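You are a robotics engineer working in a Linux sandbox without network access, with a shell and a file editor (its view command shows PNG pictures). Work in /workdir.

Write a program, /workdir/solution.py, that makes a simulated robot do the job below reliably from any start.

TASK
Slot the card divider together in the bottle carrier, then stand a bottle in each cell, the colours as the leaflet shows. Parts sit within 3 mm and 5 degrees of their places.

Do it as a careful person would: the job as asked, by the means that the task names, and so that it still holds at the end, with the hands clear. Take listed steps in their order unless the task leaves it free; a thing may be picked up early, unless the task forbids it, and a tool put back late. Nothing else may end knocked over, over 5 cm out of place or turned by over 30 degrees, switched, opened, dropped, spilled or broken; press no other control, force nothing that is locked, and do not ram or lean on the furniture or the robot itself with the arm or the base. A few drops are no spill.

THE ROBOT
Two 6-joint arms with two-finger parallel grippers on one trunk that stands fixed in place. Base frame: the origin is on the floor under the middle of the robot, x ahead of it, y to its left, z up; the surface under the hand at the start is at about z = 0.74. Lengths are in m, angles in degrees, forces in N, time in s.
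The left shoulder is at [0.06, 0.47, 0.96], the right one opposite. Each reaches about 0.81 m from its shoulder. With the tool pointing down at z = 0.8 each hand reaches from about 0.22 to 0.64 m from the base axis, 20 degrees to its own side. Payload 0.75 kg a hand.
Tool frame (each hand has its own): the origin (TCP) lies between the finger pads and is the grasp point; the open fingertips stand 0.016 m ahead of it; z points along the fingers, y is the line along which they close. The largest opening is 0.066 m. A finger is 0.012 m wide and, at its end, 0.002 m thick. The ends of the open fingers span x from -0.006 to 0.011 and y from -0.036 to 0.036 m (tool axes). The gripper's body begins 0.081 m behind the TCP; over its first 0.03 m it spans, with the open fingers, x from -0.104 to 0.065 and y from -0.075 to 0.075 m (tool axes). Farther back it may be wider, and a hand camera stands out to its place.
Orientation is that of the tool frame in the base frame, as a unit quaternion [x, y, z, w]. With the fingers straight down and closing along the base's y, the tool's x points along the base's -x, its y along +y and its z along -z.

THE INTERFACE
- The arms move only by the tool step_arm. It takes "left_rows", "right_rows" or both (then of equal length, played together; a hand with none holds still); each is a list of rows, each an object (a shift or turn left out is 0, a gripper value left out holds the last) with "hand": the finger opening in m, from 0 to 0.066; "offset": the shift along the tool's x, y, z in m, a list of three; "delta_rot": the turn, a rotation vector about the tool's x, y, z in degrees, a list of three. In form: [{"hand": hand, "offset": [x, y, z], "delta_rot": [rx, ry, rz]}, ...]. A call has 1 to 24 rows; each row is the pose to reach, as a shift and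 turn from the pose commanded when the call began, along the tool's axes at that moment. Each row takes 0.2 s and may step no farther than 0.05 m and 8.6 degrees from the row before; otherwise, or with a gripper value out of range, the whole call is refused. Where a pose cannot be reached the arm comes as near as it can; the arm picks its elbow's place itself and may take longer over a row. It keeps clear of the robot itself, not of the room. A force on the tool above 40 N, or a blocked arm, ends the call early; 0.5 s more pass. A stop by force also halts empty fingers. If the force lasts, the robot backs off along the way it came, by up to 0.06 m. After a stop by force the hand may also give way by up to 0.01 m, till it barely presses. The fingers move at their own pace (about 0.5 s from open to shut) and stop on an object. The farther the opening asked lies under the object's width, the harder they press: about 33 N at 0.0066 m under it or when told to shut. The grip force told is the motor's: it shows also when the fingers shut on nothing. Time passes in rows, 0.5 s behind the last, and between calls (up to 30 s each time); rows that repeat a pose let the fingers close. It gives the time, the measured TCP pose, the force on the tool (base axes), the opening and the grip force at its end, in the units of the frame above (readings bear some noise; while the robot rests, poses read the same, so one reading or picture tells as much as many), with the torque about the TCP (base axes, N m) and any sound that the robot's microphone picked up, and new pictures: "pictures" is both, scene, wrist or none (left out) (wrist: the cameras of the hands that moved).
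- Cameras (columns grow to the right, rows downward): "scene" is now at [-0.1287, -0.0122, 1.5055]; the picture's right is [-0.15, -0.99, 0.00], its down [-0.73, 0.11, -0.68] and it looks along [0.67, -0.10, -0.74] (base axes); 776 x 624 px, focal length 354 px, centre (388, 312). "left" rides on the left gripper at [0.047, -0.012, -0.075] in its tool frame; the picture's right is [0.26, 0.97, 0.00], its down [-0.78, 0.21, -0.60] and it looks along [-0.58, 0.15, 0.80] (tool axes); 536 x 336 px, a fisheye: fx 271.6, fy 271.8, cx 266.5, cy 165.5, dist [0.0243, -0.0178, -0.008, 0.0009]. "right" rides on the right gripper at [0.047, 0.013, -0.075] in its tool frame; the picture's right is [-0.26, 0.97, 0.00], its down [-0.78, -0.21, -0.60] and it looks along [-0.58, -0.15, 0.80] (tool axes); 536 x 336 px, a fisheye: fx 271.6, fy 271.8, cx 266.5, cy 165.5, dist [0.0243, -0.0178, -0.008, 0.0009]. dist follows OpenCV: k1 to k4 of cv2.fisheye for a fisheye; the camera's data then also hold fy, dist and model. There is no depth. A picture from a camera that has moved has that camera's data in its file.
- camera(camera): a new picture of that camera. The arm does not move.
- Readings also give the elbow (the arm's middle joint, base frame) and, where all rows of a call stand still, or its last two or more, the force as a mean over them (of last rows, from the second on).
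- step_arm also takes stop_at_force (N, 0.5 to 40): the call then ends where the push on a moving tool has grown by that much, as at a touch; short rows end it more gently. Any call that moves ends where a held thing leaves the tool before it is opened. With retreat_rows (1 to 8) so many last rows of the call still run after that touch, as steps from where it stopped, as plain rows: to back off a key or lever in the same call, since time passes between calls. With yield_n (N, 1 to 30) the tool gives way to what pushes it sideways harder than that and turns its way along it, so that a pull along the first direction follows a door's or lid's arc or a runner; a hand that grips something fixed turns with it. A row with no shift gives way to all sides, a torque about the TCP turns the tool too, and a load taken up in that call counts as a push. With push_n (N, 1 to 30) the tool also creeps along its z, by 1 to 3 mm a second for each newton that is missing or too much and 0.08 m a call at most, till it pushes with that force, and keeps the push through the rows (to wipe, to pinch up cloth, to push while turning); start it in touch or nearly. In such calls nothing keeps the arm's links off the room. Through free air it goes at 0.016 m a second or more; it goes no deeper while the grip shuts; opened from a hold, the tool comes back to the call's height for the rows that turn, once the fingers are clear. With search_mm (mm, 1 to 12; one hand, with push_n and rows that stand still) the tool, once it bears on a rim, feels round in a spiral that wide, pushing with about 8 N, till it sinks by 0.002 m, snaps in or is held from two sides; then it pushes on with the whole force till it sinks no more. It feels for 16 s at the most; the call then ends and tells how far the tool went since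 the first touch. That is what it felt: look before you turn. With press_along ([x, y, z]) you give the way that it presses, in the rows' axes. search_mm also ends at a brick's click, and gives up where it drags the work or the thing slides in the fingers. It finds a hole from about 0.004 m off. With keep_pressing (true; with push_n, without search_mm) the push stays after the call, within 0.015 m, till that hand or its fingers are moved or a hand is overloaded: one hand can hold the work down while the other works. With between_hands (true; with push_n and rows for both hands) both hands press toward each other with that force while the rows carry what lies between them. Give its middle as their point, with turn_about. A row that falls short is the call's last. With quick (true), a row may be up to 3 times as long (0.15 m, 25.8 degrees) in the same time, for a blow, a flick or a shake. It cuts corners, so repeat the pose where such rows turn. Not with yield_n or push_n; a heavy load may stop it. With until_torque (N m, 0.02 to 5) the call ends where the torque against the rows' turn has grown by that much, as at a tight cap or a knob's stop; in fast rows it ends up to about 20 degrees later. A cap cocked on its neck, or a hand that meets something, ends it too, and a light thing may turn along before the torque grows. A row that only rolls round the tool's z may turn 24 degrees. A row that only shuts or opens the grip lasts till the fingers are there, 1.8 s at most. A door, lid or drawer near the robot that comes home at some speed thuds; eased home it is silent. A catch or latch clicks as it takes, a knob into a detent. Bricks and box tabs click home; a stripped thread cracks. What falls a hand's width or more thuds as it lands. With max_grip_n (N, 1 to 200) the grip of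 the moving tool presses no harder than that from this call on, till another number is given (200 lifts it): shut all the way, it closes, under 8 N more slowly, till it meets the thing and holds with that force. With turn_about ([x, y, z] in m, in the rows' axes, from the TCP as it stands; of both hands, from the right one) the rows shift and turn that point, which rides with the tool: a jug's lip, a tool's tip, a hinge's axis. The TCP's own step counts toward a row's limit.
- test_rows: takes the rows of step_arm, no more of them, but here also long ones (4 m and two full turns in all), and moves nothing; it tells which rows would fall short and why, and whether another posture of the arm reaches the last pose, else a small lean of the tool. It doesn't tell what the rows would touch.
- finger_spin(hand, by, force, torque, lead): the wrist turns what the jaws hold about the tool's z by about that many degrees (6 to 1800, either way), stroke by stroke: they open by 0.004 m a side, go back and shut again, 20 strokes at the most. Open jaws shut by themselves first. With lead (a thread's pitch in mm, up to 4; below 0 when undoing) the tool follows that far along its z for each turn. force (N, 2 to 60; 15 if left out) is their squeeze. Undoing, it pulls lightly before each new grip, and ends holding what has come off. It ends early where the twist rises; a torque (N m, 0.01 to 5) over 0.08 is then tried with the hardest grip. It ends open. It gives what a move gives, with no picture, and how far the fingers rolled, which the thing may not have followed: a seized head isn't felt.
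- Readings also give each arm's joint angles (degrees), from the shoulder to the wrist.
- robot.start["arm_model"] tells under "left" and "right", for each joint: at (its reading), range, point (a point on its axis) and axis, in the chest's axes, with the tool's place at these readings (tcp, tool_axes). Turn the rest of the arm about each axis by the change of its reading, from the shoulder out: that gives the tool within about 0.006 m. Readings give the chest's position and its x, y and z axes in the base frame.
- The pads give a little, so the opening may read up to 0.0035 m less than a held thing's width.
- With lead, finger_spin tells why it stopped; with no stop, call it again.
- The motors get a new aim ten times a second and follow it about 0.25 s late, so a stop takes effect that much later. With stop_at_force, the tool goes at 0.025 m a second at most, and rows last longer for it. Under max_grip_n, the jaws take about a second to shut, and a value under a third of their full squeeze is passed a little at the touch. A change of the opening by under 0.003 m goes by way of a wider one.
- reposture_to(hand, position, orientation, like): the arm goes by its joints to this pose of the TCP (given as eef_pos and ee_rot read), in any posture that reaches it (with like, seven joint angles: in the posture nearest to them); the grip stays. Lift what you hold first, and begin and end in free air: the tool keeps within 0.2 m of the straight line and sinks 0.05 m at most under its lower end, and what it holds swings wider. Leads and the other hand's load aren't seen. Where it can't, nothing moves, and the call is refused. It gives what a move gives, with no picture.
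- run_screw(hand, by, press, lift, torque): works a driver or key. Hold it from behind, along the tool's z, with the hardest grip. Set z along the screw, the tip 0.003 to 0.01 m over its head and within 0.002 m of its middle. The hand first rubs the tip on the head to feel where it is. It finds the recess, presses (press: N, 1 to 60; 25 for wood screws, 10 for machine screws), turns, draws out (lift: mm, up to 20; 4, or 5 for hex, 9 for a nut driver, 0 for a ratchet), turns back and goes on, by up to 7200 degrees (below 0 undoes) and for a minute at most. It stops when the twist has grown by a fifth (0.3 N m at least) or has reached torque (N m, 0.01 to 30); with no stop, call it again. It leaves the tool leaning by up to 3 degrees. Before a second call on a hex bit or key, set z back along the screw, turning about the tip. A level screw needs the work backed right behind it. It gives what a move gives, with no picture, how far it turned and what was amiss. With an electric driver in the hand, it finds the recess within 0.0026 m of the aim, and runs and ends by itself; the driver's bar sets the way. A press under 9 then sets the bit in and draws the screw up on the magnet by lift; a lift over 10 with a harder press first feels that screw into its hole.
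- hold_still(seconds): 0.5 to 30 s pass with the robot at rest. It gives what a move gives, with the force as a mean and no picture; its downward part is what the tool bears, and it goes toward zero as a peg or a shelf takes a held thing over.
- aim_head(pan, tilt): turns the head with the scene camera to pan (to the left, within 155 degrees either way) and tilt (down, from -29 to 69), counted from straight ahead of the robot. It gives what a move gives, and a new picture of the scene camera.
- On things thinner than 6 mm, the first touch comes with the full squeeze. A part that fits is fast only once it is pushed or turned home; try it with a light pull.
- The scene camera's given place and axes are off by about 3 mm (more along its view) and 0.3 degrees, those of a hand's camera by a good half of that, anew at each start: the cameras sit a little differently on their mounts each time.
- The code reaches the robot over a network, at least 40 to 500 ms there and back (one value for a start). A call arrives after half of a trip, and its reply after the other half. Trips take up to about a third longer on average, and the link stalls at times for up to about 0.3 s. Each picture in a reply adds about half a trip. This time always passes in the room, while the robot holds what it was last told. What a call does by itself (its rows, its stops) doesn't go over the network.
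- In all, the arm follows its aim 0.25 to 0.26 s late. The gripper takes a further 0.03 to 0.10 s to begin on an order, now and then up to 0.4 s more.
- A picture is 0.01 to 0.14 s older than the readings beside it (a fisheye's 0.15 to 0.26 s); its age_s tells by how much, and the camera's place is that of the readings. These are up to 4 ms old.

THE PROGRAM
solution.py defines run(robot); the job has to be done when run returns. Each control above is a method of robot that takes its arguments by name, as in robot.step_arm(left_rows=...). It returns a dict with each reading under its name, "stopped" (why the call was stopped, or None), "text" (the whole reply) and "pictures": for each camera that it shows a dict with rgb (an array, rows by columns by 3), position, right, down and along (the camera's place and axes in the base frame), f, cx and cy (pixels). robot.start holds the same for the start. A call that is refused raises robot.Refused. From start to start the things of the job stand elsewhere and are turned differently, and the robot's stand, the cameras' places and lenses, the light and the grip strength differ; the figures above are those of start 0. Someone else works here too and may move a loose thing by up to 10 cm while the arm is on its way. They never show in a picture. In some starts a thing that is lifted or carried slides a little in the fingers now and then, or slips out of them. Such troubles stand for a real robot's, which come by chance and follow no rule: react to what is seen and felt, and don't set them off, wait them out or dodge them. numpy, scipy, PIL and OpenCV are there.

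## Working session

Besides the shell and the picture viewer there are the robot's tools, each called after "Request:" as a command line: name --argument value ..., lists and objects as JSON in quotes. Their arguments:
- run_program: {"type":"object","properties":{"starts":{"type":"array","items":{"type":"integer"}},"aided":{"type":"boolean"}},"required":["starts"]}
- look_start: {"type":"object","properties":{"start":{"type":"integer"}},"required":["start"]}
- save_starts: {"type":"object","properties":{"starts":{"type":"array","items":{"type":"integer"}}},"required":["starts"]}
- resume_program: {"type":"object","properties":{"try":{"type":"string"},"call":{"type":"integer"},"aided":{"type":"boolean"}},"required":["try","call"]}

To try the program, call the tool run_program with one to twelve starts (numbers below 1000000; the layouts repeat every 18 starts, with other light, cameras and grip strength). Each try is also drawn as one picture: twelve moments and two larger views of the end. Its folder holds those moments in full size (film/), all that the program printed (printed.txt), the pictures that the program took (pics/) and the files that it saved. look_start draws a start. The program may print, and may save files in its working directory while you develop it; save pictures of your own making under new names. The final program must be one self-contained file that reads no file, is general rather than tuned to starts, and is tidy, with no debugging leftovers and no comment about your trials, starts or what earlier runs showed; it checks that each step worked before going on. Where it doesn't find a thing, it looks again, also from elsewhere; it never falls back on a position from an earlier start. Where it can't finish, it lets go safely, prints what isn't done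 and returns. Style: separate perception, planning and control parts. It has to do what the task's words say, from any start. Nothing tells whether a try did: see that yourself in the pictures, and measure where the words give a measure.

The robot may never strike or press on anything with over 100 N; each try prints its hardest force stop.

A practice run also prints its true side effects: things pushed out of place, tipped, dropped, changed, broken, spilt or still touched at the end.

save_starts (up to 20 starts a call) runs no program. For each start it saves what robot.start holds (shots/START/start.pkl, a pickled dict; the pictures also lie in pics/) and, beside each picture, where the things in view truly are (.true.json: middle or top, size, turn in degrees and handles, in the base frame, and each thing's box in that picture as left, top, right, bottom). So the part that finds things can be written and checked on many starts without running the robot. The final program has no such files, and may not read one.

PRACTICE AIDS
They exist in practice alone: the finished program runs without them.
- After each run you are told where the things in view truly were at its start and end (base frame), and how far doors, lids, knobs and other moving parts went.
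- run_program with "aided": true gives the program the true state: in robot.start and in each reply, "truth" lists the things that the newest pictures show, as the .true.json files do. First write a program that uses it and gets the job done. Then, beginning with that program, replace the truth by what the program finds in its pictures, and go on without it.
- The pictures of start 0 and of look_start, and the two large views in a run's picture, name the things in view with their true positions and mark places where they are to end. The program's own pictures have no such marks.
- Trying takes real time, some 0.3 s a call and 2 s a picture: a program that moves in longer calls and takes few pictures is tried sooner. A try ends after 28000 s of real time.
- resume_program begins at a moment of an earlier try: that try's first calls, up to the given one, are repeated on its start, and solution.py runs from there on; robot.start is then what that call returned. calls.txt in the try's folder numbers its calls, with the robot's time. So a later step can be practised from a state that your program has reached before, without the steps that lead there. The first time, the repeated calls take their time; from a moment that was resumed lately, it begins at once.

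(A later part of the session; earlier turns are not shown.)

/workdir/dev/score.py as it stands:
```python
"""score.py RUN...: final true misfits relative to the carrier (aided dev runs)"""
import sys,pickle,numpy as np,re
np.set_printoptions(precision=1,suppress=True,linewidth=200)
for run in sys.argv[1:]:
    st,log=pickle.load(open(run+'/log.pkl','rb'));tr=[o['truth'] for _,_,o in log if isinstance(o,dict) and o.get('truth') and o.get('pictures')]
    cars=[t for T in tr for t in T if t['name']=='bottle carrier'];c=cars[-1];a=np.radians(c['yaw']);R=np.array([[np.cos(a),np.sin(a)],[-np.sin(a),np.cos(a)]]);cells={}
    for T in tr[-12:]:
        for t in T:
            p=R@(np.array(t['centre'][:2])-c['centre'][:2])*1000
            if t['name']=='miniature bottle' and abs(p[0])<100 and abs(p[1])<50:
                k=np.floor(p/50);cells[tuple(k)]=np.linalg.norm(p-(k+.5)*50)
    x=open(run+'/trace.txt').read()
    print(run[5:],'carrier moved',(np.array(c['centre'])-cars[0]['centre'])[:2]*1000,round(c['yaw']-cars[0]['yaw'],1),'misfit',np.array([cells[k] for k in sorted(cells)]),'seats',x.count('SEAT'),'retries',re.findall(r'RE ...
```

Request:
run_program --starts '[101,103,106,109,110,111,112,113,114,115,116,117]' --aided true

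```text
start 101: the program ran to its end; ended at 992 s after 558 calls; force stops 0; side effects: none; picture: runs/018_start101/film.png
truly, at the start (base frame, m): long divider strip middle [0.59, 0.23, 0.781], turned -90.0 degrees; short divider strip middle [0.45, 0.15, 0.781], turned 0.0 degrees; short divider strip middle [0.45, 0.22, 0.781], turned 0.0 degrees; short divider strip middle [0.45, 0.29, 0.781], turned 0.0 degrees; miniature bottle middle [0.625, -0.108, 0.809], turned 23.0 degrees; miniature bottle middle [0.538, -0.373, 0.809], turned 23.0 degrees; miniature bottle middle [0.292, -0.325, 0.809], turned 51.0 degrees; miniature bottle middle [0.402, -0.296, 0.809], turned -82.0 degrees; miniature bottle middle [0.628, -0.335, 0.809], turned -32.0 degrees; miniature bottle middle [0.476, -0.507, 0.809], turned 175.0 degrees; miniature bottle middle [0.294, -0.13, 0.809], turned -30.0 degrees; miniature bottle middle [0.28, -0.023, 0.809], turned -99.0 degrees; bottle carrier middle [0.465, -0.05, 0.769], turned -90.0 degrees
truly, at the end (base frame, m): long divider strip middle [0.466, -0.05, 0.787], turned -90.0 degrees; short divider strip middle [0.466, -0.051, 0.787], turned 0.0 degrees; short divider strip middle [0.466, -0.101, 0.787], turned 180.0 degrees; short divider strip middle [0.466, -0.001, 0.787], turned -179.0 degrees; miniature bottle middle [0.44, 0.026, 0.815], turned 62.0 degrees; miniature bottle middle [0.491, -0.126, 0.815], turned 13.0 degrees; miniature bottle middle [0.492, -0.077, 0.815], turned 44.0 degrees; miniature bottle middle [0.443, -0.026, 0.815], turned -42.0 degrees; miniature bottle middle [0.491, -0.026, 0.815], turned 18.0 degrees; miniature bottle middle [0.441, -0.076, 0.815], turned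 -105.0 degrees; miniature bottle middle [0.492, 0.025, 0.815], turned -22.0 degrees; miniature bottle middle [0.44, -0.125, 0.815], turned -137.0 degrees
Done: the divider and all bottles are in place.

start 103: the program ran to its end; ended at 1173 s after 624 calls; force stops 0; side effects: none; picture: runs/018_start103/film.png
truly, at the start (base frame, m): long divider strip middle [0.64, 0.38, 0.781], turned -90.0 degrees; short divider strip middle [0.5, 0.3, 0.781], turned 0.0 degrees; short divider strip middle [0.5, 0.37, 0.781], turned 0.0 degrees; short divider strip middle [0.5, 0.44, 0.781], turned 0.0 degrees; miniature bottle middle [0.415, 0.101, 0.809], turned 143.0 degrees; miniature bottle middle [0.753, -0.214, 0.809], turned 56.0 degrees; miniature bottle middle [0.467, -0.29, 0.809], turned 3.0 degrees; miniature bottle middle [0.613, -0.043, 0.809], turned 114.0 degrees; miniature bottle middle [0.534, -0.143, 0.809], turned 64.0 degrees; miniature bottle middle [0.464, -0.377, 0.809], turned 108.0 degrees; miniature bottle middle [0.7, -0.385, 0.809], turned 142.0 degrees; miniature bottle middle [0.292, -0.185, 0.809], turned 18.0 degrees; bottle carrier middle [0.515, 0.1, 0.769], turned -90.0 degrees; buffer ring middle [0.465, -1.046, 0.744], turned -90.0 degrees
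truly, at the end (base frame, m): long divider strip middle [0.517, 0.099, 0.787], turned -90.0 degrees; short divider strip middle [0.516, 0.099, 0.787], turned 0.0 degrees; short divider strip middle [0.517, 0.049, 0.787], turned 0.0 degrees; short divider strip middle [0.517, 0.148, 0.787], turned -180.0 degrees; miniature bottle middle [0.491, 0.173, 0.815], turned 166.0 degrees; miniature bottle middle [0.541, 0.023, 0.815], turned 96.0 degrees; miniature bottle middle [0.542, 0.073, 0.815], turned 83.0 degrees; miniature bottle middle [0.492, 0.124, 0.815], turned 115.0 degrees; miniature bottle middle [0.541, 0.124, 0.815], turned 85.0 degrees; miniature bottle middle [0.492, 0.075, 0.815], turned -160.0 degrees; miniature bottle middle [0.492, 0.023, 0.815], turned -171.0 degrees; miniature bottle middle [0.542, 0.174, 0.815], turned 28.0 degrees
Trouble: the left arm stopped: stopped in row 9 (left hand): the held thing left the tool; the commanded pose is now the measured one.
Done: the divider and all bottles are in place.

start 106: the program ran to its end; ended at 1013 s after 541 calls; force stops 0; side effects: none; picture: runs/018_start106/film.png
truly, at the start (base frame, m): long divider strip middle [0.59, 0.28, 0.781], turned -90.0 degrees; short divider strip middle [0.45, 0.2, 0.781], turned 0.0 degrees; short divider strip middle [0.45, 0.27, 0.781], turned 0.0 degrees; short divider strip middle [0.45, 0.34, 0.781], turned 0.0 degrees; miniature bottle middle [0.577, 0.08, 0.809], turned 77.0 degrees; miniature bottle middle [0.545, -0.503, 0.809], turned -25.0 degrees; miniature bottle middle [0.452, -0.551, 0.809], turned -74.0 degrees; miniature bottle middle [0.642, -0.195, 0.809], turned 69.0 degrees; miniature bottle middle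 [0.56, -0.253, 0.809], turned -34.0 degrees; miniature bottle middle [0.383, -0.254, 0.809], turned 126.0 degrees; miniature bottle middle [0.237, -0.274, 0.809], turned -14.0 degrees; miniature bottle middle [0.624, -0.065, 0.809], turned 20.0 degrees; bottle carrier middle [0.465, 0.0, 0.769], turned -90.0 degrees
truly, at the end (base frame, m): long divider strip middle [0.467, -0.001, 0.787], turned -90.0 degrees; short divider strip middle [0.467, -0.002, 0.787], turned 0.0 degrees; short divider strip middle [0.467, -0.051, 0.787], turned 0.0 degrees; short divider strip middle [0.467, 0.048, 0.787], turned 180.0 degrees; miniature bottle middle [0.44, 0.072, 0.815], turned 46.0 degrees; miniature bottle middle [0.492, -0.078, 0.815], turned 5.0 degrees; miniature bottle middle [0.491, -0.026, 0.815], turned -45.0 degrees; miniature bottle middle [0.441, 0.024, 0.815], turned 89.0 degrees; miniature bottle middle [0.493, 0.023, 0.815], turned 25.0 degrees; miniature bottle middle [0.443, -0.028, 0.815], turned 175.0 degrees; miniature bottle middle [0.442, -0.078, 0.815], turned -44.0 degrees; miniature bottle middle [0.493, 0.074, 0.815], turned 40.0 degrees
Done: the divider and all bottles are in place.

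start 109: the program ran to its end; ended at 1044 s after 511 calls; force stops 0; side effects: none; picture: runs/018_start109/film.png
truly, at the start (base frame, m): long divider strip middle [0.59, 0.28, 0.781], turned -90.0 degrees; short divider strip middle [0.45, 0.2, 0.781], turned 0.0 degrees; short divider strip middle [0.45, 0.27, 0.781], turned 0.0 degrees; short divider strip middle [0.45, 0.34, 0.781], turned 0.0 degrees; miniature bottle middle [0.588, -0.142, 0.809], turned -107.0 degrees; miniature bottle middle [0.33, -0.125, 0.809], turned -29.0 degrees; miniature bottle middle [0.419, -0.222, 0.809], turned 77.0 degrees; miniature bottle middle [0.596, -0.074, 0.809], turned -4.0 degrees; miniature bottle middle [0.384, -0.506, 0.809], turned -108.0 degrees; miniature bottle middle [0.4, -0.383, 0.809], turned 31.0 degrees; miniature bottle middle [0.54, -0.284, 0.809], turned 173.0 degrees; miniature bottle middle [0.498, -0.191, 0.809], turned 0.0 degrees; bottle carrier middle [0.465, 0.0, 0.769], turned -90.0 degrees
truly, at the end (base frame, m): long divider strip middle [0.466, 0.0, 0.787], turned -90.0 degrees; short divider strip middle [0.466, 0.0, 0.787], turned 0.0 degrees; short divider strip middle [0.466, -0.05, 0.787], turned 0.0 degrees; short divider strip middle [0.466, 0.05, 0.787], turned -180.0 degrees; miniature bottle middle [0.49, -0.074, 0.815], turned -87.0 degrees; miniature bottle middle [0.44, 0.073, 0.815], turned -19.0 degrees; miniature bottle middle [0.491, -0.024, 0.815], turned 57.0 degrees; miniature bottle middle [0.442, 0.025, 0.815], turned -4.0 degrees; miniature bottle middle [0.441, -0.025, 0.815], turned -18.0 degrees; miniature bottle middle [0.49, 0.025, 0.815], turned 110.0 degrees; miniature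 bottle middle [0.441, -0.076, 0.815], turned -136.0 degrees; miniature bottle middle [0.492, 0.075, 0.815], turned 50.0 degrees
Done: the divider and all bottles are in place.

start 110: the program ran to its end; ended at 1149 s after 543 calls; force stops 0; side effects: none; picture: runs/018_start110/film.png
truly, at the start (base frame, m): long divider strip middle [0.64, 0.23, 0.781], turned -90.0 degrees; short divider strip middle [0.5, 0.15, 0.781], turned 0.0 degrees; short divider strip middle [0.5, 0.22, 0.781], turned 0.0 degrees; short divider strip middle [0.5, 0.29, 0.781], turned 0.0 degrees; miniature bottle middle [0.307, -0.08, 0.809], turned -123.0 degrees; miniature bottle middle [0.31, -0.488, 0.809], turned 117.0 degrees; miniature bottle middle [0.445, -0.258, 0.809], turned 84.0 degrees; miniature bottle middle [0.255, -0.311, 0.809], turned 91.0 degrees; miniature bottle middle [0.383, -0.018, 0.809], turned 80.0 degrees; miniature bottle middle [0.566, -0.45, 0.809], turned 98.0 degrees; miniature bottle middle [0.521, -0.55, 0.809], turned 82.0 degrees; miniature bottle middle [0.655, 0.011, 0.809], turned 137.0 degrees; bottle carrier middle [0.515, -0.05, 0.769], turned -90.0 degrees
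truly, at the end (base frame, m): long divider strip middle [0.517, -0.051, 0.787], turned -90.0 degrees; short divider strip middle [0.517, -0.05, 0.787], turned -180.0 degrees; short divider strip middle [0.518, -0.1, 0.787], turned 180.0 degrees; short divider strip middle [0.518, -0.001, 0.787], turned 0.0 degrees; miniature bottle middle [0.492, 0.024, 0.815], turned -94.0 degrees; miniature bottle middle [0.543, -0.125, 0.815], turned 137.0 degrees; miniature bottle middle [0.493, -0.026, 0.815], turned 124.0 degrees; miniature bottle middle [0.543, -0.076, 0.815], turned 71.0 degrees; miniature bottle middle [0.542, -0.025, 0.815], turned 91.0 degrees; miniature bottle middle [0.493, -0.076, 0.815], turned 158.0 degrees; miniature bottle middle [0.493, -0.126, 0.815], turned 102.0 degrees; miniature bottle middle [0.542, 0.024, 0.815], turned 97.0 degrees
Done: the divider and all bottles are in place.

start 111: the program ran to its end; ended at 880 s after 509 calls; force stops 0; side effects: none; picture: runs/018_start111/film.png
truly, at the start (base frame, m): long divider strip middle [0.59, 0.28, 0.781], turned -90.0 degrees; short divider strip middle [0.45, 0.2, 0.781], turned 0.0 degrees; short divider strip middle [0.45, 0.27, 0.781], turned 0.0 degrees; short divider strip middle [0.45, 0.34, 0.781], turned 0.0 degrees; miniature bottle middle [0.281, 0.02, 0.809], turned 177.0 degrees; miniature bottle middle [0.455, -0.331, 0.809], turned -168.0 degrees; miniature bottle middle [0.49, -0.503, 0.809], turned 80.0 degrees; miniature bottle middle [0.56, -0.439, 0.809], turned -155.0 degrees; miniature bottle middle [0.283, -0.373, 0.809], turned 108.0 degrees; miniature bottle middle [0.546, -0.342, 0.809], turned 28.0 degrees; miniature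 bottle middle [0.582, -0.206, 0.809], turned -82.0 degrees; miniature bottle middle [0.359, -0.199, 0.809], turned -75.0 degrees; bottle carrier middle [0.465, 0.0, 0.769], turned -90.0 degrees
truly, at the end (base frame, m): long divider strip middle [0.466, 0.0, 0.787], turned -90.0 degrees; short divider strip middle [0.466, 0.0, 0.787], turned 0.0 degrees; short divider strip middle [0.466, -0.05, 0.787], turned 0.0 degrees; short divider strip middle [0.466, 0.05, 0.787], turned -180.0 degrees; miniature bottle middle [0.44, 0.073, 0.815], turned -143.0 degrees; miniature bottle middle [0.49, -0.076, 0.815], turned -167.0 degrees; miniature bottle middle [0.49, -0.026, 0.815], turned 102.0 degrees; miniature bottle middle [0.441, 0.024, 0.815], turned -85.0 degrees; miniature bottle middle [0.44, -0.026, 0.815], turned 168.0 degrees; miniature bottle middle [0.491, 0.025, 0.815], turned 37.0 degrees; miniature bottle middle [0.441, -0.076, 0.815], turned -52.0 degrees; miniature bottle middle [0.491, 0.075, 0.815], turned -86.0 degrees
Done: the divider and all bottles are in place.

start 112: the program ran to its end; ended at 882 s after 512 calls; force stops 0; side effects: none; picture: runs/018_start112/film.png
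truly, at the start (base frame, m): long divider strip middle [0.59, 0.28, 0.781], turned -90.0 degrees; short divider strip middle [0.45, 0.2, 0.781], turned 0.0 degrees; short divider strip middle [0.45, 0.27, 0.781], turned 0.0 degrees; short divider strip middle [0.45, 0.34, 0.781], turned 0.0 degrees; miniature bottle middle [0.299, -0.018, 0.809], turned -102.0 degrees; miniature bottle middle [0.313, -0.328, 0.809], turned 128.0 degrees; miniature bottle middle [0.435, -0.36, 0.809], turned 16.0 degrees; miniature bottle middle [0.426, -0.251, 0.809], turned 110.0 degrees; miniature bottle middle [0.212, -0.419, 0.809], turned -114.0 degrees; miniature bottle middle [0.512, -0.224, 0.809], turned 56.0 degrees; miniature bottle middle [0.591, -0.222, 0.809], turned 41.0 degrees; miniature bottle middle [0.601, -0.087, 0.809], turned -92.0 degrees; bottle carrier middle [0.465, 0.0, 0.769], turned -90.0 degrees; leaflet middle [0.8, -0.075, 0.873], turned -89.0 degrees
truly, at the end (base frame, m): long divider strip middle [0.467, -0.001, 0.787], turned -90.0 degrees; short divider strip middle [0.467, -0.001, 0.787], turned 0.0 degrees; short divider strip middle [0.467, -0.051, 0.787], turned 0.0 degrees; short divider strip middle [0.468, 0.049, 0.787], turned 180.0 degrees; miniature bottle middle [0.443, 0.076, 0.815], turned -144.0 degrees; miniature bottle middle [0.492, -0.076, 0.815], turned 117.0 degrees; miniature bottle middle [0.493, -0.027, 0.815], turned 5.0 degrees; miniature bottle middle [0.443, 0.024, 0.815], turned 170.0 degrees; miniature bottle middle [0.443, -0.027, 0.815], turned -24.0 degrees; miniature bottle middle [0.492, 0.025, 0.815], turned 36.0 degrees; miniature bottle middle [0.442, -0.076, 0.815], turned 70.0 degrees; miniature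 bottle middle [0.494, 0.073, 0.815], turned -50.0 degrees
Done: the divider and all bottles are in place.

start 113: the program ran to its end; ended at 1076 s after 598 calls; force stops 0; side effects: none; picture: runs/018_start113/film.png
truly, at the start (base frame, m): long divider strip middle [0.69, 0.33, 0.781], turned -90.0 degrees; short divider strip middle [0.55, 0.25, 0.781], turned 0.0 degrees; short divider strip middle [0.55, 0.32, 0.781], turned 0.0 degrees; short divider strip middle [0.55, 0.39, 0.781], turned 0.0 degrees; miniature bottle middle [0.42, -0.082, 0.809], turned 140.0 degrees; miniature bottle middle [0.716, -0.059, 0.809], turned -24.0 degrees; miniature bottle middle [0.618, -0.307, 0.809], turned 81.0 degrees; miniature bottle middle [0.47, -0.24, 0.809], turned -164.0 degrees; miniature bottle middle [0.526, -0.149, 0.809], turned -125.0 degrees; miniature bottle middle [0.392, -0.191, 0.809], turned 89.0 degrees; miniature bottle middle [0.48, -0.422, 0.809], turned 13.0 degrees; miniature bottle middle [0.794, -0.309, 0.809], turned -161.0 degrees; bottle carrier middle [0.565, 0.05, 0.769], turned -90.0 degrees
truly, at the end (base frame, m): long divider strip middle [0.566, 0.05, 0.787], turned -90.0 degrees; short divider strip middle [0.566, 0.05, 0.787], turned 0.0 degrees; short divider strip middle [0.567, 0.0, 0.787], turned 0.0 degrees; short divider strip middle [0.566, 0.099, 0.787], turned 0.0 degrees; miniature bottle middle [0.592, -0.026, 0.815], turned 179.0 degrees; miniature bottle middle [0.541, 0.125, 0.815], turned 97.0 degrees; miniature bottle middle [0.592, 0.024, 0.815], turned 67.0 degrees; miniature bottle middle [0.542, 0.075, 0.815], turned -144.0 degrees; miniature bottle middle [0.593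, 0.075, 0.815], turned -115.0 degrees; miniature bottle middle [0.543, 0.023, 0.815], turned 145.0 degrees; miniature bottle middle [0.593, 0.125, 0.815], turned 124.0 degrees; miniature bottle middle [0.541, -0.025, 0.815], turned -151.0 degrees
Done: the divider and all bottles are in place.

start 114: the program ran to its end; ended at 1107 s after 622 calls; force stops 0; side effects: none; picture: runs/018_start114/film.png
truly, at the start (base frame, m): long divider strip middle [0.69, 0.28, 0.781], turned -90.0 degrees; short divider strip middle [0.55, 0.2, 0.781], turned 0.0 degrees; short divider strip middle [0.55, 0.27, 0.781], turned 0.0 degrees; short divider strip middle [0.55, 0.34, 0.781], turned 0.0 degrees; miniature bottle middle [0.556, -0.206, 0.809], turned -174.0 degrees; miniature bottle middle [0.616, -0.328, 0.809], turned -87.0 degrees; miniature bottle middle [0.671, -0.222, 0.809], turned -26.0 degrees; miniature bottle middle [0.436, -0.442, 0.809], turned 102.0 degrees; miniature bottle middle [0.511, -0.284, 0.809], turned 70.0 degrees; miniature bottle middle [0.615, -0.418, 0.809], turned 66.0 degrees; miniature bottle middle [0.4, -0.188, 0.809], turned 161.0 degrees; miniature bottle middle [0.485, 0.152, 0.809], turned -35.0 degrees; bottle carrier middle [0.565, 0.0, 0.769], turned -90.0 degrees
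truly, at the end (base frame, m): long divider strip middle [0.565, 0.002, 0.787], turned -91.0 degrees; short divider strip middle [0.565, 0.051, 0.787], turned 0.0 degrees; short divider strip middle [0.565, 0.002, 0.787], turned -1.0 degrees; short divider strip middle [0.565, -0.048, 0.787], turned 179.0 degrees; miniature bottle middle [0.541, 0.076, 0.815], turned -53.0 degrees; miniature bottle middle [0.589, -0.072, 0.815], turned -98.0 degrees; miniature bottle middle [0.539, 0.028, 0.815], turned 13.0 degrees; miniature bottle middle [0.589, -0.023, 0.815], turned 92.0 degrees; miniature bottle middle [0.589, 0.026, 0.815], turned 43.0 degrees; miniature bottle middle [0.54, -0.025, 0.815], turned 75.0 degrees; miniature bottle middle [0.539, -0.072, 0.815], turned 121.0 degrees; miniature bottle middle [0.59, 0.075, 0.815], turned -16.0 degrees
Trouble: the right arm stopped: stopped in row 8 (right hand): the held thing left the tool; the commanded pose is now the measured one.
Done: the divider and all bottles are in place.

start 115: the program ran to its end; ended at 1043 s after 563 calls; force stops 0; side effects: none; picture: runs/018_start115/film.png
truly, at the start (base frame, m): long divider strip middle [0.64, 0.23, 0.781], turned -90.0 degrees; short divider strip middle [0.5, 0.15, 0.781], turned 0.0 degrees; short divider strip middle [0.5, 0.22, 0.781], turned 0.0 degrees; short divider strip middle [0.5, 0.29, 0.781], turned 0.0 degrees; miniature bottle middle [0.249, -0.348, 0.809], turned -130.0 degrees; miniature bottle middle [0.572, -0.562, 0.809], turned 137.0 degrees; miniature bottle middle [0.324, -0.54, 0.809], turned 123.0 degrees; miniature bottle middle [0.626, -0.171, 0.809], turned -13.0 degrees; miniature bottle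 middle [0.391, -0.132, 0.809], turned -117.0 degrees; miniature bottle middle [0.595, -0.369, 0.809], turned -168.0 degrees; miniature bottle middle [0.448, -0.258, 0.809], turned 130.0 degrees; miniature bottle middle [0.305, -0.227, 0.809], turned -77.0 degrees; bottle carrier middle [0.515, -0.05, 0.769], turned -90.0 degrees
truly, at the end (base frame, m): long divider strip middle [0.518, -0.049, 0.787], turned -90.0 degrees; short divider strip middle [0.517, -0.05, 0.787], turned -180.0 degrees; short divider strip middle [0.518, -0.1, 0.787], turned -180.0 degrees; short divider strip middle [0.517, 0.0, 0.787], turned 0.0 degrees; miniature bottle middle [0.492, 0.024, 0.815], turned -101.0 degrees; miniature bottle middle [0.544, -0.125, 0.815], turned 166.0 degrees; miniature bottle middle [0.542, -0.074, 0.815], turned 144.0 degrees; miniature bottle middle [0.494, -0.025, 0.815], turned 6.0 degrees; miniature bottle middle [0.544, -0.025, 0.815], turned -92.0 degrees; miniature bottle middle [0.492, -0.075, 0.815], turned -166.0 degrees; miniature bottle middle [0.493, -0.125, 0.815], turned 113.0 degrees; miniature bottle middle [0.542, 0.026, 0.815], turned -17.0 degrees
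Done: the divider and all bottles are in place.

start 116: the program ran to its end; ended at 978 s after 573 calls; force stops 0; side effects: none; picture: runs/018_start116/film.png
truly, at the start (base frame, m): long divider strip middle [0.59, 0.18, 0.781], turned -90.0 degrees; short divider strip middle [0.45, 0.1, 0.781], turned 0.0 degrees; short divider strip middle [0.45, 0.17, 0.781], turned 0.0 degrees; short divider strip middle [0.45, 0.24, 0.781], turned 0.0 degrees; miniature bottle middle [0.285, -0.098, 0.809], turned 90.0 degrees; miniature bottle middle [0.357, -0.344, 0.809], turned -5.0 degrees; miniature bottle middle [0.553, -0.518, 0.809], turned 11.0 degrees; miniature bottle middle [0.587, -0.322, 0.809], turned -165.0 degrees; miniature bottle middle [0.591, -0.238, 0.809], turned 85.0 degrees; miniature bottle middle [0.462, -0.426, 0.809], turned -119.0 degrees; miniature bottle middle [0.713, -0.407, 0.809], turned -46.0 degrees; miniature bottle middle [0.354, 0.022, 0.809], turned 102.0 degrees; bottle carrier middle [0.465, -0.1, 0.769], turned -90.0 degrees; leaflet middle [0.776, -0.142, 0.873], turned -89.0 degrees
truly, at the end (base frame, m): long divider strip middle [0.467, -0.102, 0.787], turned -90.0 degrees; short divider strip middle [0.466, -0.052, 0.787], turned 0.0 degrees; short divider strip middle [0.467, -0.102, 0.787], turned 180.0 degrees; short divider strip middle [0.467, -0.152, 0.787], turned -180.0 degrees; miniature bottle middle [0.492, -0.177, 0.815], turned 70.0 degrees; miniature bottle middle [0.442, -0.026, 0.815], turned 26.0 degrees; miniature bottle middle [0.492, -0.125, 0.815], turned 51.0 degrees; miniature bottle middle [0.441, -0.078, 0.815], turned -134.0 degrees; miniature bottle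 middle [0.491, -0.076, 0.815], turned 106.0 degrees; miniature bottle middle [0.44, -0.126, 0.815], turned -104.0 degrees; miniature bottle middle [0.492, -0.027, 0.815], turned 14.0 degrees; miniature bottle middle [0.442, -0.177, 0.815], turned 51.0 degrees
Done: the divider and all bottles are in place.

start 117: the program ran to its end; ended at 1121 s after 533 calls; force stops 0; side effects: none; picture: runs/018_start117/film.png
truly, at the start (base frame, m): long divider strip middle [0.59, 0.38, 0.781], turned -90.0 degrees; short divider strip middle [0.45, 0.3, 0.781], turned 0.0 degrees; short divider strip middle [0.45, 0.37, 0.781], turned 0.0 degrees; short divider strip middle [0.45, 0.44, 0.781], turned 0.0 degrees; miniature bottle middle [0.243, -0.149, 0.809], turned 91.0 degrees; miniature bottle middle [0.332, 0.09, 0.809], turned -131.0 degrees; miniature bottle middle [0.711, -0.323, 0.809], turned -35.0 degrees; miniature bottle middle [0.59, -0.088, 0.809], turned -14.0 degrees; miniature bottle middle [0.543, -0.153, 0.809], turned 178.0 degrees; miniature bottle middle [0.498, -0.399, 0.809], turned -157.0 degrees; miniature bottle middle [0.234, -0.062, 0.809], turned 81.0 degrees; miniature bottle middle [0.682, -0.142, 0.809], turned -118.0 degrees; bottle carrier middle [0.465, 0.1, 0.769], turned -90.0 degrees; gripper bell middle [0.498, -1.046, 0.775], turned -90.0 degrees; buffer ring middle [0.415, -1.046, 0.744], turned -90.0 degrees
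truly, at the end (base frame, m): long divider strip middle [0.466, 0.1, 0.787], turned -90.0 degrees; short divider strip middle [0.466, 0.099, 0.787], turned 0.0 degrees; short divider strip middle [0.467, 0.049, 0.787], turned -180.0 degrees; short divider strip middle [0.466, 0.149, 0.787], turned -179.0 degrees; miniature bottle middle [0.439, 0.172, 0.815], turned 111.0 degrees; miniature bottle middle [0.49, 0.025, 0.815], turned -163.0 degrees; miniature bottle middle [0.491, 0.075, 0.815], turned 14.0 degrees; miniature bottle middle [0.441, 0.124, 0.815], turned 26.0 degrees; miniature bottle middle [0.49, 0.123, 0.815], turned -123.0 degrees; miniature bottle middle [0.441, 0.074, 0.815], turned -76.0 degrees; miniature bottle middle [0.491, 0.174, 0.815], turned 112.0 degrees; miniature bottle middle [0.442, 0.024, 0.815], turned -108.0 degrees
Done: the divider and all bottles are in place.
```

```bash
cd /workdir; python dev/score.py runs/018_*; for s in 103 114; do grep -n -B3 -A0 "!! Trouble" runs/018_start$s/trace.txt | cut -c1-200; grep -A60 "!! Trouble" runs/018_start$s/trace.txt | grep PLAN | head -3 | cut -c1-200; done; grep -n aim_head runs/017_start101/calls.txt; ls runs/017_start101/pics | grep scene
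```

```text
018_start101 carrier moved [ 1. -1.] 0.0 misfit [2.2 1.4 2.  0.  0.  1.4 1.4 0. ] seats 14 retries []
018_start103 carrier moved [ 1. -1.] 0.0 misfit [1.  1.  1.  0.  1.4 1.4 1.4 1. ] seats 18 retries []
018_start106 carrier moved [ 2. -2.] 0.0 misfit [2.2 1.4 1.4 1.  1.4 1.4 1.  1. ] seats 17 retries []
018_start109 carrier moved [1. 0.] 0.0 misfit [2.2 1.  1.  1.  0.  1.  1.  1.4] seats 13 retries ['short 1 48']
018_start110 carrier moved [ 2. -1.] 0.0 misfit [0.  0.  1.  1.  1.  1.  1.  1.4] seats 13 retries []
018_start111 carrier moved [ 1. -1.] 0.0 misfit [1.4 1.  0.  1.  1.  1.  0.  1. ] seats 15 retries []
018_start112 carrier moved [ 2. -1.] 0.0 misfit [2.2 2.2 1.  1.  1.4 1.4 0.  0. ] seats 12 retries []
018_start113 carrier moved [ 1. -1.] 0.0 misfit [1.  2.2 1.4 2.2 2.2 1.  1.  1. ] seats 15 retries []
018_start114 carrier moved [0. 2.] -1.0 misfit [1.5 2.  1.5 1.5 2.5 0.7 0.6 1.5] seats 15 retries ['long 1 54']
018_start115 carrier moved [2. 0.] 0.0 misfit [1. 1. 2. 2. 0. 1. 1. 2.] seats 15 retries []
018_start116 carrier moved [ 2. -2.] 0.0 misfit [1.  0.  1.4 1.4 2.2 2.  0.  0. ] seats 14 retries ['long 1 54']
018_start117 carrier moved [ 1. -1.] 0.0 misfit [2.8 0.  0.  1.4 0.  1.  1.  1.4] seats 14 retries []
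366-[399 775s]     mv l 5 [390.1   2.6 868. ] e [ 1.5  0.1 -0.2  0.1 -0.1  0.3] F [0.8, -0.3, 1.4] q [-66.  38.  78.  41.  50. 103.]
367-[400 776s]     grip l 0.0 0.019 e [-0.5  0.  -0.6  0.1  0.  -0.2] F [-0.1, 1.5, 0.3]
368-[401 779s] STOP/SOUND stopped in row 9 (left hand): the held thing left the tool; the commanded pose is now the measured one []
369:[401 779s] !! Trouble: the left arm stopped: stopped in row 9 (left hand): the held thing left the tool; the commanded pose is now the measured one.
[431 838s] PLAN 3.6s ('green bottle', array([396.5,   1.3, 740. ]), 'front cell 2', [('left', 35, 0.7)])
[440 862s] PLAN 0.3s ('green bottle', array([394.4,   2.7, 899.9]), 'front cell 2', [('left', 35, 0.4)])
[464 899s] PLAN 2.5s ('amber bottle', array([ 474.2, -372.2,  740. ]), 'front cell 3', [('right', 42, 2.2)])
251-[277 524s]     mv r 5 [ 515.3 -278.4  868. ] e [ 0.   0.   0.7 -0.1  0.1  0.4] F [0.2, 0.4, 1.3] q [ 3. 35. 94. 62. 67. 58.]
252-[278 525s]     grip r 0.0 0.0178 e [ 0.4  0.1 -0.   0.1 -0.  -0.1] F [0.0, 0.7, 0.8]
253-[279 527s] STOP/SOUND stopped in row 8 (right hand): the held thing left the tool; the commanded pose is now the measured one []
254:[279 527s] !! Trouble: the right arm stopped: stopped in row 8 (right hand): the held thing left the tool; the commanded pose is now the measured one.
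[310 583s] PLAN 5.8s ('amber bottle', array([ 516.2, -269.7,  740. ]), 'back cell 2', [('right', 54, 3.8)])
[319 608s] PLAN 0.1s ('amber bottle', array([ 515.9, -271.7,  898.2]), 'back cell 2', [('right', 54, 1.6)])
5:5 11.3 s aim_head
517:517 925.5 s aim_head
548:548 988.6 s aim_head
000_scene.json
000_scene.png
006_scene.json
006_scene.png
007_scene.json
007_scene.png
568_scene.json
568_scene.png
569_scene.json
569_scene.png
600_scene.json
600_scene.png
601_scene.json
601_scene.png
```

```bash
cd /workdir && grep -h "SEAT.*front cell 1" runs/018_*/trace.txt runs/013_*/trace.txt | cut -c1-120; sed -n '505,552p' runs/017_start101/calls.txt | tr '\n' ';'; ls runs/017_start101/pics | grep png | tail -45 | tr '\n' ' '
```

```text
[518 926s] SEAT clear bottle front cell 1 1.6 [-0.2  1.6  0. ] err[ 0.8 -0.4 -0.5] lean 0.0/0
[534 1028s] SEAT clear bottle front cell 1 2.7 [-1.1 -2.5  0. ] err[ 0.4 -0.7 -0.5] lean 0.0/0
[544 1041s] SEAT clear bottle front cell 1 2.6 [2.4 1.  0. ] err[-0.1 -0.2 -0.5] lean 0.0/0
[554 1055s] SEAT clear bottle front cell 1 2.5 [ 2.4 -0.8  0. ] err[-0.1  0.  -0.5] lean 0.0/0
[564 1068s] SEAT clear bottle front cell 1 2.4 [ 2.2 -1.   0. ] err[-0.3 -0.1 -0.5] lean 0.0/0
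[576 1086s] SEAT clear bottle front cell 1 0.9 [ 0.3 -0.9  0. ] err[-0.2 -0.  -0.5] lean 0.0/0
[495 928s] SEAT clear bottle front cell 1 1.4 [-1.  -0.9  0. ] err[ 0.8  0.  -0.5] lean 0.0/0
[463 950s] SEAT clear bottle front cell 1 1.6 [-0.9 -1.4  0. ] err[-0.1  0.6 -0.5] lean 0.0/0
[493 1050s] SEAT clear bottle front cell 1 2.3 [-1.  -2.1  0. ] err[-0.6 -0.3 -0.5] lean 0.0/0
[503 1065s] SEAT clear bottle front cell 1 0.3 [0.2 0.1 0. ] err[-0.3 -0.1 -0.5] lean 0.0/0
[470 812s] SEAT clear bottle front cell 1 1.5 [-0.3 -1.5  0. ] err[ 1.1 -0.3 -0.5] lean 0.0/0
[476 823s] SEAT clear bottle front cell 1 1.4 [1. 1. 0.] err[ 0.4 -0.9 -0.5] lean 0.0/0
[549 989s] SEAT clear bottle front cell 1 2.2 [-0.  -2.2  0. ] err[-0.2 -0.2 -0.5] lean 0.0/0
[560 1004s] SEAT clear bottle front cell 1 0.4 [ 0.4 -0.1  0. ] err[ 0.2 -1.1 -0.5] lean 0.0/0
[572 1024s] SEAT clear bottle front cell 1 2.2 [-0.2 -2.2  0. ] err[ 0.1 -0.  -0.5] lean 0.0/0
[585 1042s] SEAT clear bottle front cell 1 1.1 [ 0.7 -0.8  0. ] err[ 0.1  0.3 -0.5] lean 0.0/0
[511 953s] SEAT clear bottle front cell 1 2.0 [-1.4  1.5  0. ] err[-0.4 -0.5 -0.5] lean 0.0/0
[524 972s] SEAT clear bottle front cell 1 1.3 [-0.1 -1.3  0. ] err[-0.1  0.7 -0.5] lean 0.0/0
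[534 911s] SEAT clear bottle front cell 1 1.4 [0.4 1.3 0. ] err[-0.3  0.1 -0.5] lean 0.0/0
[495 1040s] SEAT clear bottle front cell 1 1.5 [-0.9 -1.2  0. ] err[ 0.7  0.6 -0.5] lean 0.0/0
[484 817s] SEAT clear bottle front cell 1 2.7 [-1.4 -2.3  0. ] err[ 0.1 -0.5 -0.5] lean 0.0/0
[497 834s] SEAT clear bottle front cell 1 2.3 [-0.1 -2.3  0. ] err[ 0.4 -0.5 -0.5] lean 0.0/0
[508 848s] SEAT clear bottle front cell 1 0.8 [-0.7 -0.3  0. ] err[-0.3 -0.5 -0.5] lean 0.0/0
[484 804s] SEAT clear bottle front cell 1 1.5 [-1.  -1.1  0. ] err[-0.1 -0.1 -0.5] lean 0.0/0
[520 1012s] SEAT clear bottle front cell 1 1.6 [1.  1.3 0. ] err[-1.  -0.  -0.5] lean 0.0/0
[524 919s] SEAT clear bottle front cell 1 2.3 [1.9 1.3 0. ] err[-1.2 -0.1 -0.5] lean 0.0/0
[536 935s] SEAT clear bottle front cell 1 2.1 [ 0.8 -1.9  0. ] err[-0.2 -0.2 -0.5] lean 0.0/0
[546 948s] SEAT clear bottle front cell 1 1.0 [ 0.4 -0.9  0. ] err[-0.6 -0.3 -0.5] lean 0.0/0
[488 990s] SEAT clear bottle front cell 1 1.1 [-0.9 -0.6  0. ] err[ 0.3  0.2 -0.5] lean 0.0/0
[523 881s] SEAT clear bottle front cell 1 2.0 [-1.5  1.4  0. ] err[ 0.4 -0.6 -0.5] lean 0.0/0
[534 895s] SEAT clear bottle front cell 1 1.0 [0.7 0.8 0. ] err[ 0.6 -0.2 -0.5] lean 0.0/0
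[541 1012s] SEAT clear bottle front cell 1 0.9 [-0.6  0.6  0. ] err[ 0.8 -0.3 -0.5] lean 0.0/0
[492 850s] SEAT clear bottle front cell 1 1.0 [-0.2  0.9  0. ] err[ 0.1 -0.3 -0.5] lean 0.0/0
[486 912s] SEAT clear bottle front cell 1 1.6 [-1.4 -0.8  0. ] err[ 0.5 -0.5 -0.5] lean 0.0/0
505 900.0 s step_arm;506 901.2 s hold_still;507 901.4 s camera;508 901.6 s camera;509 909.0 s step_arm;510 912.5 s step_arm;511 913.6 s hold_still;512 913.8 s camera;513 914.8 s reposture_to;514 915.7 s reposture_to;515 920.7 s step_arm;516 924.4 s step_arm;517 925.5 s aim_head;518 925.8 s camera;519 930.7 s step_arm;520 931.9 s hold_still;521 932.0 s camera;522 935.5 s step_arm;523 936.6 s hold_still;524 936.8 s camera;525 941.1 s step_arm;526 942.2 s hold_still;527 942.3 s camera;528 946.3 s step_arm;529 947.4 s hold_still;530 947.5 s camera;531 950.4 s step_arm;532 954.5 s step_arm;533 955.6 s hold_still;534 955.8 s camera;535 959.3 s step_arm;536 960.4 s hold_still;537 960.6 s camera;538 964.7 s step_arm;539 965.9 s hold_still;540 966.0 s camera;541 975.3 s step_arm;542 976.4 s hold_still;543 976.5 s camera;544 977.5 s reposture_to;545 978.4 s reposture_to;546 983.8 s step_arm;547 987.5 s step_arm;548 988.6 s aim_head;549 988.8 s camera;550 993.8 s step_arm;551 994.9 s hold_still;552 995.0 s camera;516_left.png 523_right.png 524_left.png 527_right.png 530_right.png 539_right.png 540_left.png 543_right.png 544_left.png 550_right.png 551_left.png 558_right.png 559_left.png 563_right.png 568_scene.png 569_scene.png 572_right.png 575_right.png 578_right.png 581_right.png 585_left.png 588_left.png 591_left.png 595_right.png 600_scene.png 601_scene.png 604_right.png 607_right.png 610_right.png 613_right.png 617_left.png 621_left.png 624_left.png 627_right.png 631_right.png 640_right.png 641_left.png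 644_right.png 645_left.png 650_right.png 651_left.png 657_right.png 658_left.png 667_right.png 668_left.png 
```

```bash
cd /workdir && python - <<'EOF'
import cv2,numpy as np
P='runs/017_start101/pics/'
a=[cv2.imread(P+f+'.png') for f in ('563_right','595_right','627_right')]
b=[cv2.resize(cv2.imread(P+f+'.png')[230:398,260:528],(536,336),interpolation=cv2.INTER_CUBIC) for f in ('007_scene','569_scene','601_scene')]
cv2.imwrite('dev/t101.png',np.vstack([np.hstack(a),np.hstack(b)]))
EOF
grep -A4 "PLAN.*front cell 4" runs/018_start101/trace.txt | cut -c1-220 | head -8;  grep "PLAN.*blue" runs/018_start101/trace.txt
```

```text
[518 926s] PLAN 0.9s ('blue bottle', array([ 631.3, -539.7,  740. ]), 'front cell 4', [('right', 35, 1.1)])
[520 934s]     mv r 25 [ 631.3 -539.7 1030. ] e [-3.3 -2.1 -4.2  0.1  0.7 -0. ] F [-1.0, -0.6, -1.9] q [-15.  29.  62.  26.  68. 131.]
[522 936s]   look True blue bottle [0.7] err[-2.8 -0.9 -0.5] lean 0.0/0 moved [0. 0. 0. 0. 0. 0.] [-0.3 -1.1  0.   0.   0.   0. ]
[523 938s]     mv r 9 [ 630.9 -540.8  903. ] e [-0.5 -1.  -1.1 -0.2 -0.2  0. ] F [0.1, -0.4, 1.4] q [-14.  34.  78.  33.  49. 118.]
[525 939s]   look True blue bottle [0.89] err[-2.5 -0.9 -0.5] lean 0.0/0 moved [-0.1 -0.  -0.5 -0.  -0.1 -0. ] [ 0.3 -0.1  0.   0.   0.   0. ]
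--
[530 948s] PLAN 0.4s ('blue bottle', array([ 630.6, -539.7,  898.1]), 'front cell 4', [('right', 35, 0.8)])
[531 953s]     mv r 19 [ 439.7 -128.8 1035.9] e [ 1.1 -0.  -1.4  0.2  0.2 -0. ] F [4.0, 2.8, -0.4] q [ 32.  15.  82.  30.  63. 124.]
[91 177s] PLAN 4.0s ('blue bottle', array([279. , -25.7, 740. ]), None, [('right', 35, 0.9)])
[100 197s] PLAN 1.7s ('blue bottle', array([278.7, -26.1, 902.1]), None, [('right', 35, 0.5)])
[146 276s] PLAN 3.9s ('blue bottle', array([ 292.6, -130.8,  740. ]), None, [('right', 35, 0.9)])
[157 304s] PLAN 0.8s ('blue bottle', array([ 291.6, -135.5,  900.5]), None, [('right', 35, 0.5)])
[331 604s] PLAN 4.2s ('blue bottle', array([ 269.5, -240.2,  740. ]), 'back cell 1', [('right', 42, 2.5)])
[341 630s] PLAN 0.3s ('blue bottle', array([ 268.3, -244.4,  901. ]), 'back cell 1', [('right', 42, 1.7)])
[518 926s] PLAN 0.9s ('blue bottle', array([ 631.3, -539.7,  740. ]), 'front cell 4', [('right', 35, 1.1)])
[530 948s] PLAN 0.4s ('blue bottle', array([ 630.6, -539.7,  898.1]), 'front cell 4', [('right', 35, 0.8)])
```

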